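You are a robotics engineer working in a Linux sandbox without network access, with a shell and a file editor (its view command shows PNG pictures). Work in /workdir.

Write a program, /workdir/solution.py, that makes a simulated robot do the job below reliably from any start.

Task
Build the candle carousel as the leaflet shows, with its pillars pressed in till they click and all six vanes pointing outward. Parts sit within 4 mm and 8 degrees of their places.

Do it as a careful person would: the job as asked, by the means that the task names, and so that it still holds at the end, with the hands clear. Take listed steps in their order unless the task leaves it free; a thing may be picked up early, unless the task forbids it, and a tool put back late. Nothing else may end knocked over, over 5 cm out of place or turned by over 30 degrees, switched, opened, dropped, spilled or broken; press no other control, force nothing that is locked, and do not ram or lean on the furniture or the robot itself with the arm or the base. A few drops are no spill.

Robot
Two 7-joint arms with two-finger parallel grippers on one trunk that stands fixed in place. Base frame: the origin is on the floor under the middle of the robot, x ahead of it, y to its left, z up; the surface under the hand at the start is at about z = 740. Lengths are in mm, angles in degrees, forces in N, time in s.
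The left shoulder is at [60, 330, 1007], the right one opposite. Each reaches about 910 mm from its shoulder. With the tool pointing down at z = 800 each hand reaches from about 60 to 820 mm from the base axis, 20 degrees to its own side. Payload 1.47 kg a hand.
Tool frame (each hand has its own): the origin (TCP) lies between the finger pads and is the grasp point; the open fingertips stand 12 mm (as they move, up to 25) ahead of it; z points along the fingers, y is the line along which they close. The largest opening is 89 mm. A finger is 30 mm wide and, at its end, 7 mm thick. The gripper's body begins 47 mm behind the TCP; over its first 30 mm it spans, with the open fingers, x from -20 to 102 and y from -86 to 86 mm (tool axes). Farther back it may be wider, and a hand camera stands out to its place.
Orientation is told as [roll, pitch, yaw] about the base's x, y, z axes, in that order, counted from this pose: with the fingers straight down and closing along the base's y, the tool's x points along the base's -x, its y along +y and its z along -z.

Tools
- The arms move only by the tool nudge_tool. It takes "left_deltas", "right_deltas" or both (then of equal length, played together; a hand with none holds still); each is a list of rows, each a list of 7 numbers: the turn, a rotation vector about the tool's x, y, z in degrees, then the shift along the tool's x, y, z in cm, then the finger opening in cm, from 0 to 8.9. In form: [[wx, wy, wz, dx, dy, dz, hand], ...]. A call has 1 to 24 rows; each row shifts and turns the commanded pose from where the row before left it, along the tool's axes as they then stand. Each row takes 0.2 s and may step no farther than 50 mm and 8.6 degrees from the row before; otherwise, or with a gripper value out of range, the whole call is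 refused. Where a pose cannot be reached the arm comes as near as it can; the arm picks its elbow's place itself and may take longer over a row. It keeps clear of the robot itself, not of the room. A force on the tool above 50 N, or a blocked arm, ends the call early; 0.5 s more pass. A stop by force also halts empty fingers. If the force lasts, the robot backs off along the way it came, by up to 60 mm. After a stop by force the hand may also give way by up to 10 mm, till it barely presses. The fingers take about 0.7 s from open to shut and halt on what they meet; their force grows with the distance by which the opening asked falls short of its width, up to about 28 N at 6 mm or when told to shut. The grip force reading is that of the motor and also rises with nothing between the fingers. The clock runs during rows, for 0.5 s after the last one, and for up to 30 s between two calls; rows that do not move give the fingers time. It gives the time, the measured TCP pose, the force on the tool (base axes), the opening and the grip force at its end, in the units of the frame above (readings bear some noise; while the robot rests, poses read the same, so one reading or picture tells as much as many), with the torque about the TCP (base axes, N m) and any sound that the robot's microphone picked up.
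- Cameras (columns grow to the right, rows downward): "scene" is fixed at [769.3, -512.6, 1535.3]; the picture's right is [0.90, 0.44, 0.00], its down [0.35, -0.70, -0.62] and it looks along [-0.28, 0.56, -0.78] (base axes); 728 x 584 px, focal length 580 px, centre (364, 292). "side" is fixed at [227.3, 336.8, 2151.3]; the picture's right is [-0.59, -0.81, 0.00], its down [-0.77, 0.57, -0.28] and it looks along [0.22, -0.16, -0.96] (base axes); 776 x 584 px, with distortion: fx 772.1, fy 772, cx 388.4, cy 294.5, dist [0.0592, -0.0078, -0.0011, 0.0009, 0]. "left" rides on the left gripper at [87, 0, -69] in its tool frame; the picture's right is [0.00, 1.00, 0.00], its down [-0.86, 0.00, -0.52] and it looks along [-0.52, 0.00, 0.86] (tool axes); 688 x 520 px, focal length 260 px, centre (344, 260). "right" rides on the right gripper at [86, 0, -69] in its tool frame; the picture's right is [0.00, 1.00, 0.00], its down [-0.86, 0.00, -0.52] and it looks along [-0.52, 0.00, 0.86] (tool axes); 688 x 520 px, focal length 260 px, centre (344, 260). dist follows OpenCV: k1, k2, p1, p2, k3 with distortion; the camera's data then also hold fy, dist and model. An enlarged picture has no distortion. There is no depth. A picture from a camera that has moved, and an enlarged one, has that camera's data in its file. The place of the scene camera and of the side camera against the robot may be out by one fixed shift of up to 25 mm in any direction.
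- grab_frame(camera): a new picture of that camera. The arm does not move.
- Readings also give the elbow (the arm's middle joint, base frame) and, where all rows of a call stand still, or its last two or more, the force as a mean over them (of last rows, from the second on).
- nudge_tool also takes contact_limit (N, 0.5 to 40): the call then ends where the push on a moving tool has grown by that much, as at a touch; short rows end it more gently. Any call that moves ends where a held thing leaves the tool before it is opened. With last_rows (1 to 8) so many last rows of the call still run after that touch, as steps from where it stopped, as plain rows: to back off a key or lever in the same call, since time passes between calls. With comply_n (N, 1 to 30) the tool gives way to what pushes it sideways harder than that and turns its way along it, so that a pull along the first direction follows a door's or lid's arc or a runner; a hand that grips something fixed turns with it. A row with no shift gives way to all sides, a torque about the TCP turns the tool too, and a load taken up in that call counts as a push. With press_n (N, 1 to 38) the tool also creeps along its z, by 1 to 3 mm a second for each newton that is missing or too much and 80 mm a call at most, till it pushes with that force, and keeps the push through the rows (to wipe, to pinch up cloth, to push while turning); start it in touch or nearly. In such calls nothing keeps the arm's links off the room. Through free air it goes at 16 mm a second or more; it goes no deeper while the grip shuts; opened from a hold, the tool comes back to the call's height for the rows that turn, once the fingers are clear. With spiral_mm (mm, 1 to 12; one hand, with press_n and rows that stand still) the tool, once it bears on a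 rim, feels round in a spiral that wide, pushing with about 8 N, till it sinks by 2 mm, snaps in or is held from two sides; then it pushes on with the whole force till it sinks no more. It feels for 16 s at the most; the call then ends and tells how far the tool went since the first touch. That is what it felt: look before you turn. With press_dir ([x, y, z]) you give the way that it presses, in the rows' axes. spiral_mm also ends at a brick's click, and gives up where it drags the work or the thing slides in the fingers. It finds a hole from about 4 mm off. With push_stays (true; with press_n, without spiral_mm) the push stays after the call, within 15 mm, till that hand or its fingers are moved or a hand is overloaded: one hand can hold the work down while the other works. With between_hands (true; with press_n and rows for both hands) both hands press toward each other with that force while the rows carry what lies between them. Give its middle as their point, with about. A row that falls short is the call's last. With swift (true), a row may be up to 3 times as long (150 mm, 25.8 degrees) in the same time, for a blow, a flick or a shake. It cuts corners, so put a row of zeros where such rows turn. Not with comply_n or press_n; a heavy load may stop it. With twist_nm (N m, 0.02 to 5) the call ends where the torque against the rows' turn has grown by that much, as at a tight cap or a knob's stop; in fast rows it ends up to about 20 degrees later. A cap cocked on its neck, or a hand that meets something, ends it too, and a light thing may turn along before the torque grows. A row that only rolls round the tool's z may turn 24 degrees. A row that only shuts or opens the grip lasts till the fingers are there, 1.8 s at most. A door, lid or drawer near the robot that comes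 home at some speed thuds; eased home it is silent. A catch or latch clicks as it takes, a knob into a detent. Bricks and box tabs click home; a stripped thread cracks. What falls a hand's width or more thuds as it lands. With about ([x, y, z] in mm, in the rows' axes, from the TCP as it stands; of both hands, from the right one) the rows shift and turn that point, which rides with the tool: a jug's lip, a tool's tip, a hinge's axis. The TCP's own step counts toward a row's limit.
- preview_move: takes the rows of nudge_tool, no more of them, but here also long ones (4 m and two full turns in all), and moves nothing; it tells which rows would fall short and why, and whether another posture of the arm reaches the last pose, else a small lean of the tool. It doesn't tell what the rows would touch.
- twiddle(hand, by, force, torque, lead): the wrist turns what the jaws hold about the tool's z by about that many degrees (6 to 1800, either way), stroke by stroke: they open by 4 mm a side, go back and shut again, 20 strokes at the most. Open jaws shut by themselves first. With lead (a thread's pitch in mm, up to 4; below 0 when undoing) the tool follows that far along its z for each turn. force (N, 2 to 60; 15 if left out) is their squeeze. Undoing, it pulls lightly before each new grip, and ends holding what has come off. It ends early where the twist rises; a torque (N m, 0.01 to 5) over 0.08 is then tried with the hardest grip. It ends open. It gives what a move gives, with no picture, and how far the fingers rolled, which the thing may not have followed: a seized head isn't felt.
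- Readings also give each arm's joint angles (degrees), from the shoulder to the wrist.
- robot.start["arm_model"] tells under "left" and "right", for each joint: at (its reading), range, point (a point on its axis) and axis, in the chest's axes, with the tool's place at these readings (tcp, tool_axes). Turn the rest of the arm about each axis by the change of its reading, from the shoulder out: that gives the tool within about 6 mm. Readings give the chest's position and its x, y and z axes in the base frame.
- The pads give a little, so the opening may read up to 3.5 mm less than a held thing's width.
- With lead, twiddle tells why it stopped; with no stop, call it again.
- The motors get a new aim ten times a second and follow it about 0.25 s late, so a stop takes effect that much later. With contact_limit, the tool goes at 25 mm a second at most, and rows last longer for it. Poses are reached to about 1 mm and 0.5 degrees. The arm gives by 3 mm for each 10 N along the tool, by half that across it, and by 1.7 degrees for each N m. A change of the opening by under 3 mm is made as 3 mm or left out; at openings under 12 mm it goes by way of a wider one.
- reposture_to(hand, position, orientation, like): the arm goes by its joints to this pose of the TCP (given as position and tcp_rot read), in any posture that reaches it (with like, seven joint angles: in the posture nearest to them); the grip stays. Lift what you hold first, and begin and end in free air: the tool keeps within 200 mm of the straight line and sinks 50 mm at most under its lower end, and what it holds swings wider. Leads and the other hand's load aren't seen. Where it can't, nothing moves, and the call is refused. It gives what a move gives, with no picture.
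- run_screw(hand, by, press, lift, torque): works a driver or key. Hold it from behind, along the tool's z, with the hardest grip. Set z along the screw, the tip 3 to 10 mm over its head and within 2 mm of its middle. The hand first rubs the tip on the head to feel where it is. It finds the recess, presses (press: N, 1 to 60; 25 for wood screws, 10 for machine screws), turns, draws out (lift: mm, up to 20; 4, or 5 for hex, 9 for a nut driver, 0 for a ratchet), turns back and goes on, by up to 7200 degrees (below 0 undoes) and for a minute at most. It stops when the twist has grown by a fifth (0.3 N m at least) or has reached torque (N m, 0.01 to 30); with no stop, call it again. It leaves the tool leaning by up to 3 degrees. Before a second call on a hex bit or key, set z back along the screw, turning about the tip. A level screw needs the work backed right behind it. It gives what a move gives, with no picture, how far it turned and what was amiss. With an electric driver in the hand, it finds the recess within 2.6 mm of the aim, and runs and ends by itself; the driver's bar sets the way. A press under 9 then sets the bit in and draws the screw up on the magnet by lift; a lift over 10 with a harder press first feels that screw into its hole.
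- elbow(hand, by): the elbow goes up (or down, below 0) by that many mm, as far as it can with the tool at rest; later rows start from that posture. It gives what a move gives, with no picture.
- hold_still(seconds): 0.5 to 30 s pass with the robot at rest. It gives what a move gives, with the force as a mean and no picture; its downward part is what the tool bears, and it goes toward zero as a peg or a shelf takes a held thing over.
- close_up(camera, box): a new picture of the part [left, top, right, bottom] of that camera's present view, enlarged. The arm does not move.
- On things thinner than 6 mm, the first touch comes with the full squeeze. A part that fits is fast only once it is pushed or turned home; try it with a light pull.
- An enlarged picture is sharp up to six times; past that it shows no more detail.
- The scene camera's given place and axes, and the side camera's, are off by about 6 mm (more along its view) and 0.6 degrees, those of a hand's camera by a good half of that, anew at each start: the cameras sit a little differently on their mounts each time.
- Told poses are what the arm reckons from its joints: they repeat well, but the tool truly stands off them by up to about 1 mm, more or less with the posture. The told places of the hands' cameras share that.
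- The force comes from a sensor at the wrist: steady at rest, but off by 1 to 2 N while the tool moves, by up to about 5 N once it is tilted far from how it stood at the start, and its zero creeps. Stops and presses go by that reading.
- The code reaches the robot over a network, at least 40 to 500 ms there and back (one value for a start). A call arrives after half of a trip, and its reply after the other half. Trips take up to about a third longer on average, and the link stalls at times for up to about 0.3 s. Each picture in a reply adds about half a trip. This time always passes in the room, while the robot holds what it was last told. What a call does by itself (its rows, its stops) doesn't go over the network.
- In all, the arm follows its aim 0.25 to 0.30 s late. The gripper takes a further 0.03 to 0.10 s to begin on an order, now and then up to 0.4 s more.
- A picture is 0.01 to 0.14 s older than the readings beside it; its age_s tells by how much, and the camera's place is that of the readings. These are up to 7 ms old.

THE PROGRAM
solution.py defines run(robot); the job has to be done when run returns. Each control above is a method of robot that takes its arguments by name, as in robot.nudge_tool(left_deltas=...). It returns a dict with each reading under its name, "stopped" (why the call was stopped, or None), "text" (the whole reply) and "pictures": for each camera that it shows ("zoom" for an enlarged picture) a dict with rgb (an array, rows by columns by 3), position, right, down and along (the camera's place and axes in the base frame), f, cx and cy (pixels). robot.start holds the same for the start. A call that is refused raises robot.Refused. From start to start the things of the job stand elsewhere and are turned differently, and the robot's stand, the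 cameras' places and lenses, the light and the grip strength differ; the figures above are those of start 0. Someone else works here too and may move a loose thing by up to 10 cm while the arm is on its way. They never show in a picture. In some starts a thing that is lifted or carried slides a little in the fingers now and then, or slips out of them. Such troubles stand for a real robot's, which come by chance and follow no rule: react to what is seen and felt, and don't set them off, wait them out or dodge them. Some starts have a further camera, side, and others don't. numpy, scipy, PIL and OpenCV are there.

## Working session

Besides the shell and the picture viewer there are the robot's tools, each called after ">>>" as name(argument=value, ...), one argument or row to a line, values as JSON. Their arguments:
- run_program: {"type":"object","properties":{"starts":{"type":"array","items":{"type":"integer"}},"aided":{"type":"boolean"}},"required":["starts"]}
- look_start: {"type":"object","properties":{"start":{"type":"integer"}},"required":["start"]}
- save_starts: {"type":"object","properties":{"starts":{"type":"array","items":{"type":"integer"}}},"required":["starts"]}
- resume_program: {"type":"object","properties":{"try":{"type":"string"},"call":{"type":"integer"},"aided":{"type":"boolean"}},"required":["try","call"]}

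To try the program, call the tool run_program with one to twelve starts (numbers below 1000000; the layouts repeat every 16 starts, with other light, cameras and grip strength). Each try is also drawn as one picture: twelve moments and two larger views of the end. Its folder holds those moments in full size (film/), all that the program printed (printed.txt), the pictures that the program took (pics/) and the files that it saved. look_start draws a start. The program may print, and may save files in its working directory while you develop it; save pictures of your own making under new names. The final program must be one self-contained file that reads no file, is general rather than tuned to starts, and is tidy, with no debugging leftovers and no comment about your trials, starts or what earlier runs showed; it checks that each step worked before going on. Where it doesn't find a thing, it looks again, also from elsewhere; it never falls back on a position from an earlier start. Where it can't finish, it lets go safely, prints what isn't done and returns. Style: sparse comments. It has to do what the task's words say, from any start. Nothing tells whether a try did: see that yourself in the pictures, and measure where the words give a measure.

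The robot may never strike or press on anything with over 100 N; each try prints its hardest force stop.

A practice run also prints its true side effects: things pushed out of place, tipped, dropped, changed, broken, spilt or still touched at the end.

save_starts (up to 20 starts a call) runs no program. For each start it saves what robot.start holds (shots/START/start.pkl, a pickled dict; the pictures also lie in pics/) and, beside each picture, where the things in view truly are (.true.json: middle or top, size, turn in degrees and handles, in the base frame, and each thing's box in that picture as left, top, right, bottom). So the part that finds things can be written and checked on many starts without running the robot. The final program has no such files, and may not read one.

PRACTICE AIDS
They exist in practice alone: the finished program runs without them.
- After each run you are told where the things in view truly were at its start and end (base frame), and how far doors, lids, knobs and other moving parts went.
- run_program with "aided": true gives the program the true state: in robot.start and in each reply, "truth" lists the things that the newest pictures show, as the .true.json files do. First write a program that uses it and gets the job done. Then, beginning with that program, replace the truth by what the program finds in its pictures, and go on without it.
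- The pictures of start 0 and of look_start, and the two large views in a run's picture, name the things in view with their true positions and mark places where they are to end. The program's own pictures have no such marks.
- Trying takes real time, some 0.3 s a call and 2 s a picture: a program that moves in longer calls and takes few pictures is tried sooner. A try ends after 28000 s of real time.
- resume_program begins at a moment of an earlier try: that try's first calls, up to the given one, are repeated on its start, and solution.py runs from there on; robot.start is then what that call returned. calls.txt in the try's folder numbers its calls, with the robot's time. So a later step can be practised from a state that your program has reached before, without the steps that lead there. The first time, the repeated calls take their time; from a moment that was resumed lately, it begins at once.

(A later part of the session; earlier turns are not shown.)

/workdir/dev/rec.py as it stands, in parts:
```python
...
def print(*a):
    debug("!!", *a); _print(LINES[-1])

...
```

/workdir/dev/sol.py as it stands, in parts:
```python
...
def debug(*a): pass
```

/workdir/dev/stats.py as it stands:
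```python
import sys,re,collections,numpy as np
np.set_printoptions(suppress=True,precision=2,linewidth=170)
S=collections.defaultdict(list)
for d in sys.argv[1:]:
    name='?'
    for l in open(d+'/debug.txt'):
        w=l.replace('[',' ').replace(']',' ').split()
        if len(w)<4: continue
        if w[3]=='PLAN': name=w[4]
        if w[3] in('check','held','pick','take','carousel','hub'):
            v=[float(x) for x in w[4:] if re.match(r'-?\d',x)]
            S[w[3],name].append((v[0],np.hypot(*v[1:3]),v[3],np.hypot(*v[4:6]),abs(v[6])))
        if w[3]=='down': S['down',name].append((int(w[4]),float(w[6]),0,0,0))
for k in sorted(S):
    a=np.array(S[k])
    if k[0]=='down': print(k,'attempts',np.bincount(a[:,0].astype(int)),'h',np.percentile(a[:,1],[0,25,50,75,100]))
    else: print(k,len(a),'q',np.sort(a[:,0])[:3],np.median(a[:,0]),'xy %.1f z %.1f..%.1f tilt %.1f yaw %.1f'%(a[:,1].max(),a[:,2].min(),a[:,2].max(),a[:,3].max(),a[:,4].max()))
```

```bash
cd /workdir && grep -B32 -A16 "did not go in" runs/018_start24/debug.txt | grep -v carousel | cut -c1-140; python3 dev/stats.py runs/018_* 2>&1 | tail -30
```

```text
 211.5 c130 p24 held 0.75 [ 0.2 -0.1  0.1] [ 0.3  1.  -0.1] 1
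 218.4 c133 p24 down 0 True -2.27 [ 0.1 -0.1  0.3] [0. 0. 0.] [  0.2  -0.  -11. ]
 222.6 c137 p25 turntable 0.41 [-0.7  0.2 -0.2] [-0.2  0.2 -1.8]
 222.6 c137 p25 check 0.88 [-0.   0.2 -0.4] [-0.2  0.7 -0. ]
 222.6 c137 p25 PLAN toadstool left 4.95 24.00 [ 306.  412.  796.   -6.   14. -157.] False
 233.0 c141 p26 pick toadstool 0.85 [0.1 0.9 0. ] [-0.2  0.3 -0.3]
 237.9 c142 p26 close False 1.16
 238.9 c143 p26 width 24.40 [-0.3 -0.1  0.7]
 240.9 c144 p26 seating left 1.43
 245.8 c148 p27 turntable 0.28 [-0.5 -0.1 -0.1] [   0.2   -0.3 -160.1]
 245.8 c148 p27 held 0.71 [ 0.1  0.2 -0.2] [-0.6  0.4 -0.2] 1
 255.8 c152 p28 turntable 0.30 [-0.   0.6  0. ] [ -0.8   1.8 160. ]
 255.8 c152 p28 held 0.76 [ 0.1 -0.2  0.3] [-0.2 -0.5  0.2] 1
 262.2 c155 p28 down 0 True 30.84 [-0.2  0.1  0.4] [0. 0. 0.] [  7.  -16.7  21.7]
 271.8 c159 p28 down 1 True 5.03 [-0.4  0.   0.1] [0. 0. 0.] [ 0.2 -0.2 -3.7]
 274.3 c160 p28 on 4.95 [-0.2  0.1  0.5]
 280.5 c164 p28 down 2 True 5.19 [-0.1 -0.3  0.2] [-0.5 -1.   0. ] [ 0.5 -0.7 -3.5]
 282.7 c165 p28 on 5.18 [-0.2 -0.3  0.4]
 286.1 c169 p29 turntable 0.27 [-0.4  0.1 -0.2] [   0.4   -0.7 -156.1]
 299.3 c176 p30 held 0.78 [ 1.1  0.  -0.7] [ 0.  -1.8  0.1] 2
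 310.8 c179 p30 down 0 True 21.48 [ 0.2  0.2 -0.3] [0. 0. 0.] [ 2.7 38.3 12.4]
 316.7 c183 p30 down 1 True 24.26 [ 0.4  0.3 -0.3] [0. 0. 0.] [ 7.  30.4 15.3]
 328.6 c188 p30 down 2 True 6.46 [-0.8 -0.5  0.1] [0. 0. 0.] [ 0.5  0.2 -2.2]
 330.9 c189 p30 on 6.48 [-0.8 -0.1  0.6]
 336.3 c193 p30 down 3 True 6.44 [-0.6 -0.4  0.3] [-0.5 -0.5  0. ] [-0.  -0.7 -2.3]
 338.6 c194 p30 on 6.44 [-0.6 -0.6  0.3]
 344.2 c198 p30 down 4 True 6.37 [-0.8 -0.3  0.3] [-1.  0.  0.] [-0.6  0.1 -2.3]
 346.5 c199 p30 on 6.27 [-0.8 -0.2  0.3]
 348.8 c201 p30 !! Setback: the toadstool did not go in
 348.8 c201 p30 seating left 3.55
 357.5 c206 p31 turntable 0.46 [ 0.8  0.4 -0.4] [  0.4   0.3 164.4]
 357.5 c206 p31 held 0.80 [ 0.1 -0.1  0.6] [-0.  -0.6  0. ] 1
 364.7 c209 p32 turntable 0.52 [-0.3 -0.1 -0.1] [0.2 0.1 2.4]
 364.7 c209 p32 held 0.75 [-0.2  0.2 -0.2] [-0.4 -0.8 -0. ] 1
 369.1 c212 p32 down 0 True 39.35 [-0.9 -0.3 -0.8] [0. 0. 0.] [-34.9   8.2  30.7]
 374.6 c216 p32 down 1 True 38.89 [-1.  -0.7 -0.1] [0. 0. 0.] [-28.8   3.1  30.2]
 381.6 c220 p32 down 2 True 30.69 [-0.7 -0.2  0.3] [0. 0. 0.] [-16.7   2.4  22. ]
 384.8 c224 p33 turntable 0.57 [-0.  -0.6 -0.1] [0.2 0.4 9.2]
 396.5 c231 p34 held 0.78 [ 0.7 -0.2  0.5] [ 0.8 -7.9  0. ] 2
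 409.1 c234 p34 down 0 True 5.53 [ 0.  -0.5  0.2] [0. 0. 0.] [ 0.6 -0.2 -3.2]
 412.8 c235 p34 on 0.48 [-0.7 -0.1  0.6]
('check', 'pillar') 66 q [0.65 0.7  0.71] 0.84 xy 0.8 z -1.9..1.4 tilt 2.8 yaw 0.7
('check', 'toadstool') 18 q [0.71 0.73 0.74] 0.81 xy 0.4 z -1.9..0.8 tilt 2.7 yaw 0.2
('check', 'top') 6 q [0.75 0.77 0.78] 0.79 xy 0.5 z -0.5..-0.0 tilt 0.6 yaw 0.1
('check', 'turntable') 6 q [0.72 0.73 0.75] 0.76 xy 0.4 z -2.0..-1.1 tilt 1.1 yaw 0.5
('check', 'vane') 80 q [0.63 0.68 0.7 ] 0.83 xy 1.8 z -2.4..2.5 tilt 4.7 yaw 2.5
('down', 'candle') attempts [24  1] h [-1.12 -0.41  0.17  6.08 13.92]
('down', 'hub') attempts [5] h [-0.12  0.02  0.47  0.48  0.88]
('down', 'pillar') attempts [24  2] h [-0.41  0.2   0.46  8.63 10.13]
('down', 'toadstool') attempts [21  5  4  1  1] h [-2.84 -2.28  4.66  6.39 39.35]
('down', 'top') attempts [6 1] h [-0.78 -0.49  0.03  8.16  9.2 ]
('down', 'turntable') attempts [6] h [-3.42 -3.23 -2.78 -1.71  8.79]
('down', 'vane') attempts [30  2] h [-3.08 -1.22 -0.78  4.37  7.01]
('held', 'candle') 50 q [0.64 0.69 0.7 ] 0.81 xy 1.2 z -0.9..3.9 tilt 3.2 yaw 0.3
('held', 'hub') 5 q [0.6  0.6  0.61] 0.61 xy 0.4 z -0.5..2.4 tilt 1.0 yaw 1.6
('held', 'pillar') 37 q [0.72 0.75 0.76] 0.81 xy 2.0 z -1.3..0.4 tilt 0.9 yaw 0.4
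('held', 'toadstool') 37 q [0.66 0.68 0.71] 0.79 xy 1.1 z -1.7..0.6 tilt 7.9 yaw 0.7
('held', 'top') 6 q [0.67 0.69 0.75] 0.75 xy 0.7 z -0.2..0.5 tilt 0.4 yaw 0.4
('held', 'turntable') 11 q [0.69 0.69 0.7 ] 0.73 xy 0.4 z -0.4..1.2 tilt 0.4 yaw 0.5
('held', 'vane') 49 q [0.64 0.7  0.71] 0.82 xy 1.6 z -2.3..7.9 tilt 4.4 yaw 2.2
('hub', 'hub') 5 q [0.65 0.66 0.69] 0.69 xy 0.4 z -0.1..0.1 tilt 1.1 yaw 0.9
('hub', 'vane') 79 q [0.56 0.56 0.57] 0.76 xy 0.9 z -0.2..0.4 tilt 4.5 yaw 1.9
('pick', 'candle') 24 q [0.89 0.89 0.9 ] 0.93 xy 1.7 z -0.2..0.1 tilt 1.1 yaw 0.3
('pick', 'hub') 6 q [0.64 0.65 0.67] 0.7 xy 0.9 z -0.1..0.1 tilt 1.0 yaw 1.1
('pick', 'pillar') 24 q [0.76 0.79 0.79] 0.885 xy 1.7 z -0.0..0.1 tilt 0.7 yaw 0.8
('pick', 'toadstool') 18 q [0.66 0.68 0.75] 0.825 xy 3.1 z -0.7..0.1 tilt 2.9 yaw 0.5
('pick', 'top') 6 q [0.77 0.84 0.84] 0.855 xy 2.0 z -0.7..-0.0 tilt 0.4 yaw 0.6
('pick', 'turntable') 6 q [0.74 0.74 0.77] 0.785 xy 1.0 z -0.2..-0.1 tilt 0.4 yaw 0.5
('pick', 'vane') 32 q [0.19 0.73 0.74] 0.875 xy 2.3 z -0.4..1.3 tilt 2.3 yaw 1.4
('take', 'toadstool') 1 q [0.86] 0.86 xy 0.7 z -0.8..-0.8 tilt 0.3 yaw 0.2
('take', 'vane') 4 q [0.76 0.81 0.84] 0.825 xy 0.9 z -0.7..0.7 tilt 1.2 yaw 0.9
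```

```bash
cd /workdir && python3 dev/rv.py 18 24 23 25 27 28 29 31
```

```text
(no output)
```

View /workdir/v/a.png

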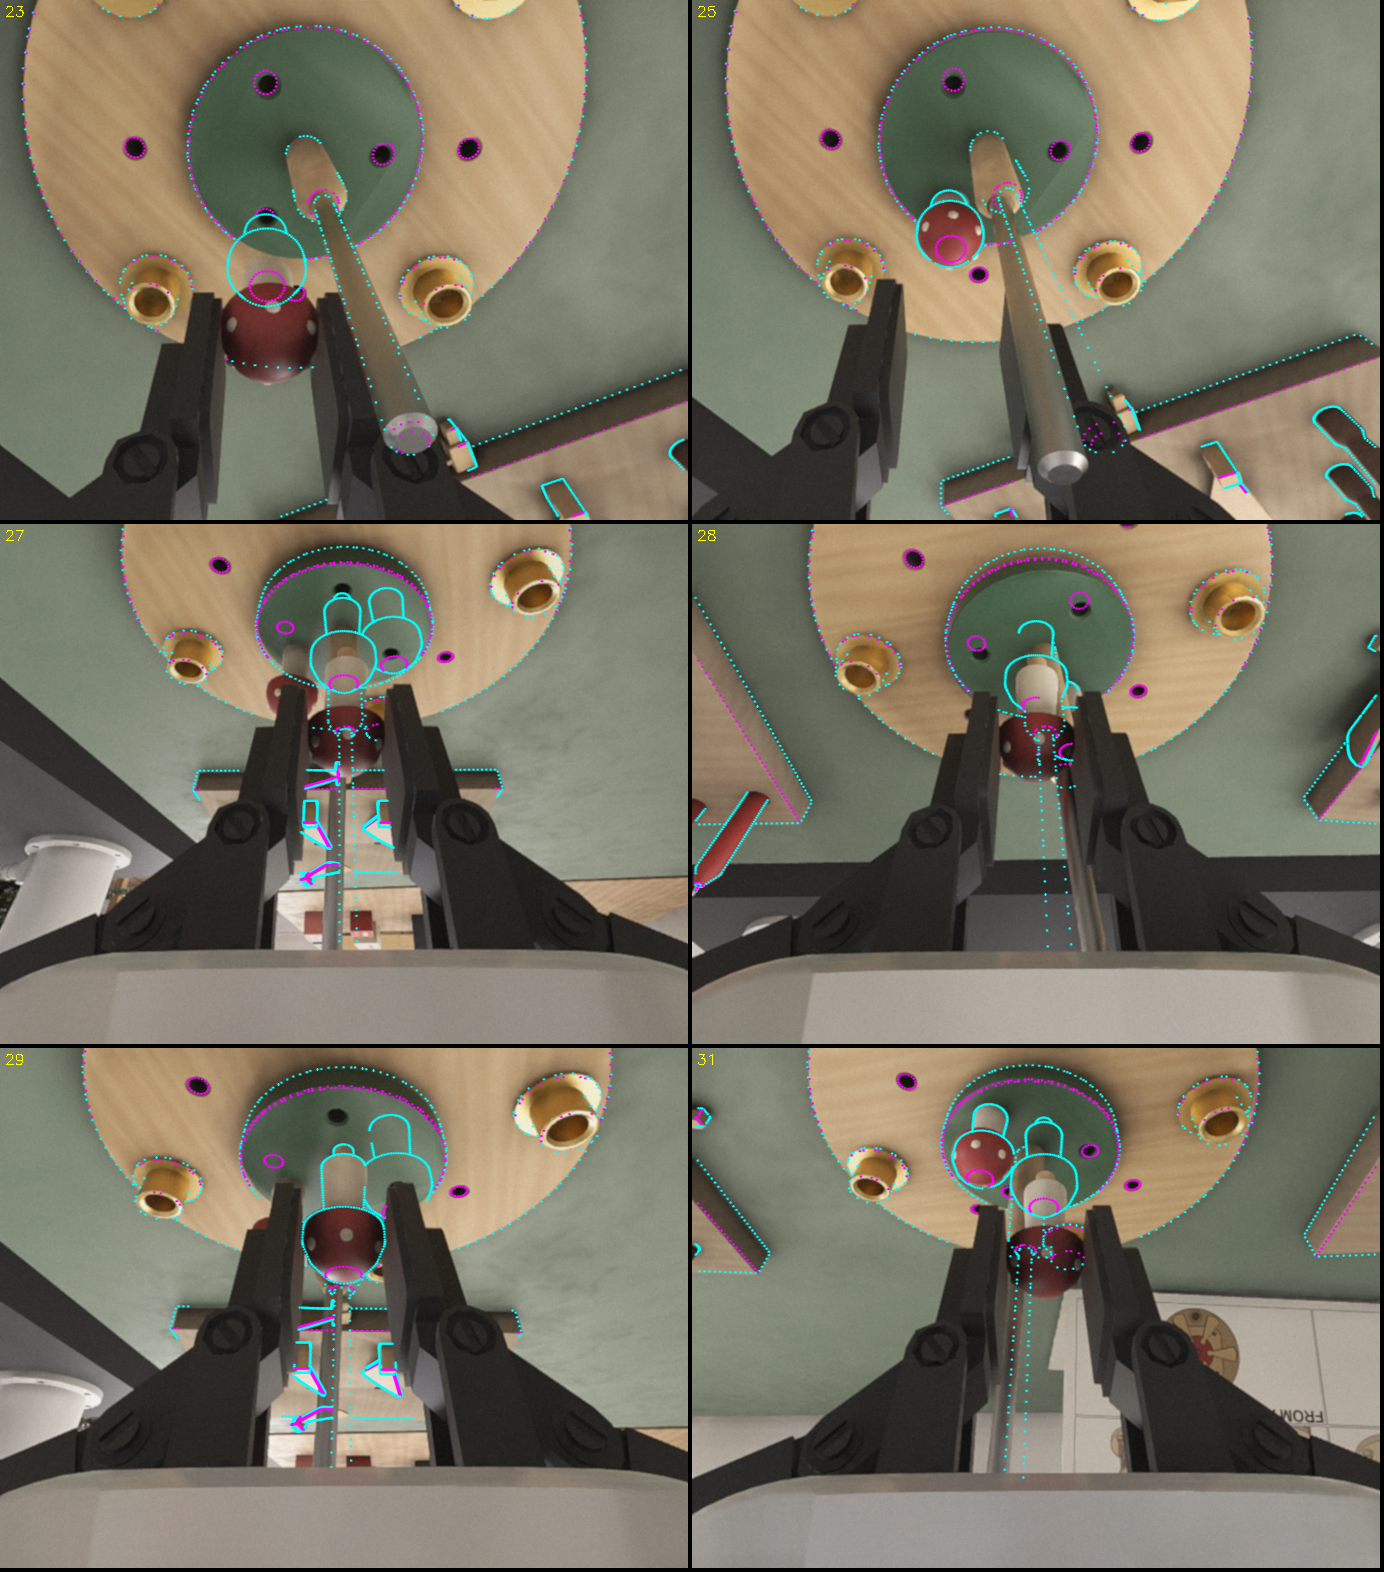

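```bash
cd /workdir && cat > /tmp/h.py <<'E'
import glob,re
import numpy as np
for kind in ('turntable','hub'):
    Q=[]
    for f in sorted(glob.glob('runs/01[6-9]_*/debug.txt')):
        shape=None
        for l in open(f):
            a=l.split()
            if len(a)>4 and a[3]=='PLAN': shape=a[4]
            if len(a)>4 and a[3]==kind:
                v=[float(x) for x in re.findall(r'-?\d+\.\d*',' '.join(a[4:]))]; Q.append(v)
                if (v[0]<0.45 or abs(v[6])>5) and '018_start24' not in f: print(kind,f[5:17],a[2],shape,v[0],v[4:])
    Q=np.array(Q); print(kind,len(Q),np.percentile(Q[:,0],[1,5,10,25,50]),np.percentile(np.hypot(Q[:,4],Q[:,5]),[50,75,90,99]))
E
python3 /tmp/h.py
```

```text
turntable 016_start0/d p34 pillar 0.46 [0.4, 0.4, 48.0]
turntable 016_start0/d p35 pillar 0.55 [0.5, 0.0, -48.0]
turntable 016_start0/d p48 top 0.35 [-0.0, -0.1, -180.0]
turntable 016_start0/d p50 candle 0.71 [0.1, -0.1, -28.0]
turntable 016_start0/d p51 candle 0.71 [-0.1, -0.1, 10.0]
turntable 016_start0/d p53 candle 0.7 [0.2, 0.3, -18.1]
turntable 016_start0/d p54 candle 0.74 [0.1, -0.3, -24.1]
turntable 016_start0/d p59 candle 0.58 [-0.3, 0.5, -180.0]
turntable 016_start0/d p60 candle 0.76 [-0.3, -0.0, -54.0]
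turntable 016_start0/d p62 hub 0.19 [0.2, 0.2, 180.0]
turntable 016_start11/ p31 pillar 0.63 [0.3, 0.1, -13.7]
turntable 016_start11/ p32 pillar 0.68 [-0.4, -0.2, 9.9]
turntable 016_start11/ p34 pillar 0.5 [0.6, 0.7, 26.1]
turntable 016_start11/ p37 pillar 0.69 [0.1, 0.3, -22.1]
turntable 016_start11/ p48 top 0.48 [0.1, 0.1, -180.0]
turntable 016_start11/ p50 candle 0.71 [0.2, 0.3, 52.1]
turntable 016_start11/ p51 candle 0.64 [0.1, 0.3, 8.1]
turntable 016_start11/ p53 candle 0.54 [0.1, 0.2, -38.0]
turntable 016_start11/ p56 candle 0.73 [-0.2, -0.0, -55.9]
turntable 016_start11/ p57 candle 0.73 [-0.1, 0.3, -22.0]
turntable 016_start11/ p59 candle 0.53 [-0.2, 0.6, -154.1]
turntable 016_start11/ p65 hub 0.13 [0.1, -0.1, -180.0]
turntable 016_start13/ p48 top 0.47 [-0.2, 0.2, -180.0]
turntable 016_start13/ p50 candle 0.64 [-0.3, -0.1, -179.9]
turntable 016_start13/ p51 candle 0.67 [0.5, -0.2, -10.0]
turntable 016_start13/ p53 candle 0.79 [-0.1, 0.0, 48.0]
turntable 016_start13/ p54 candle 0.77 [-0.2, 0.3, -44.0]
turntable 016_start13/ p56 candle 0.64 [-0.3, 0.3, -36.1]
turntable 016_start13/ p57 candle 0.62 [-0.2, 0.5, 41.9]
turntable 016_start5/d p36 pillar 0.59 [0.5, -0.7, 10.1]
turntable 016_start5/d p50 top 0.37 [0.1, -0.0, 180.0]
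turntable 016_start5/d p52 candle 0.71 [0.0, 0.5, -40.1]
turntable 016_start5/d p55 candle 0.7 [0.1, -0.6, 48.0]
turntable 016_start5/d p56 candle 0.77 [-0.1, -0.3, 56.2]
turntable 016_start5/d p58 candle 0.54 [-0.3, 0.7, 33.9]
turntable 016_start5/d p59 candle 0.56 [-0.0, 0.3, -38.0]
turntable 016_start5/d p61 candle 0.65 [-0.1, 0.1, 39.9]
turntable 016_start5/d p62 candle 0.68 [-0.1, -0.5, -40.0]
turntable 016_start5/d p64 hub 0.34 [0.4, -0.2, 180.0]
turntable 016_start7/d p55 top 0.45 [-0.1, -0.2, 180.0]
turntable 016_start7/d p57 candle 0.66 [-0.1, 0.1, 48.0]
turntable 016_start7/d p58 candle 0.73 [-0.3, 0.7, 15.9]
turntable 016_start7/d p60 candle 0.62 [-0.5, 0.1, -20.0]
turntable 016_start7/d p61 candle 0.71 [-0.2, -0.1, 18.0]
turntable 016_start7/d p63 candle 0.58 [-0.0, -0.2, -6.1]
turntable 016_start7/d p66 candle 0.68 [0.2, 0.2, -24.1]
turntable 016_start7/d p67 candle 0.77 [-0.2, 0.4, -10.1]
turntable 016_start7/d p69 hub 0.11 [0.2, -0.2, -180.0]
turntable 017_start12/ p30 toadstool 0.43 [-0.5, 0.1, -0.5]
turntable 017_start15/ p40 pillar 0.61 [-0.2, -0.4, -6.0]
turntable 017_start15/ p43 pillar 0.61 [0.7, -0.4, 12.1]
turntable 017_start4/d p40 pillar 0.39 [-0.6, -0.2, -12.0]
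turntable 017_start4/d p41 pillar 0.37 [-0.7, -0.3, -1.9]
turntable 017_start4/d p42 pillar 0.4 [-0.5, -0.3, -0.1]
turntable 017_start4/d p44 pillar 0.62 [0.4, -0.0, 14.0]
turntable 018_start22/ p41 pillar 0.56 [-0.1, -0.3, -22.3]
turntable 018_start22/ p43 pillar 0.68 [0.2, 0.4, 22.0]
turntable 018_start22/ p51 pillar 0.64 [-0.4, 0.0, 5.8]
turntable 486 [0.297 0.48  0.53  0.6   0.67 ] [0.36055513 0.50990195 0.70710678 1.06301458]
hub 017_start14/ p108 vane 0.39 [0.5, -0.6, -1.8]
hub 248 [0.5094 0.5635 0.61   0.69   0.74  ] [2.54256779 3.49928542 3.89986433 4.49865274]
```

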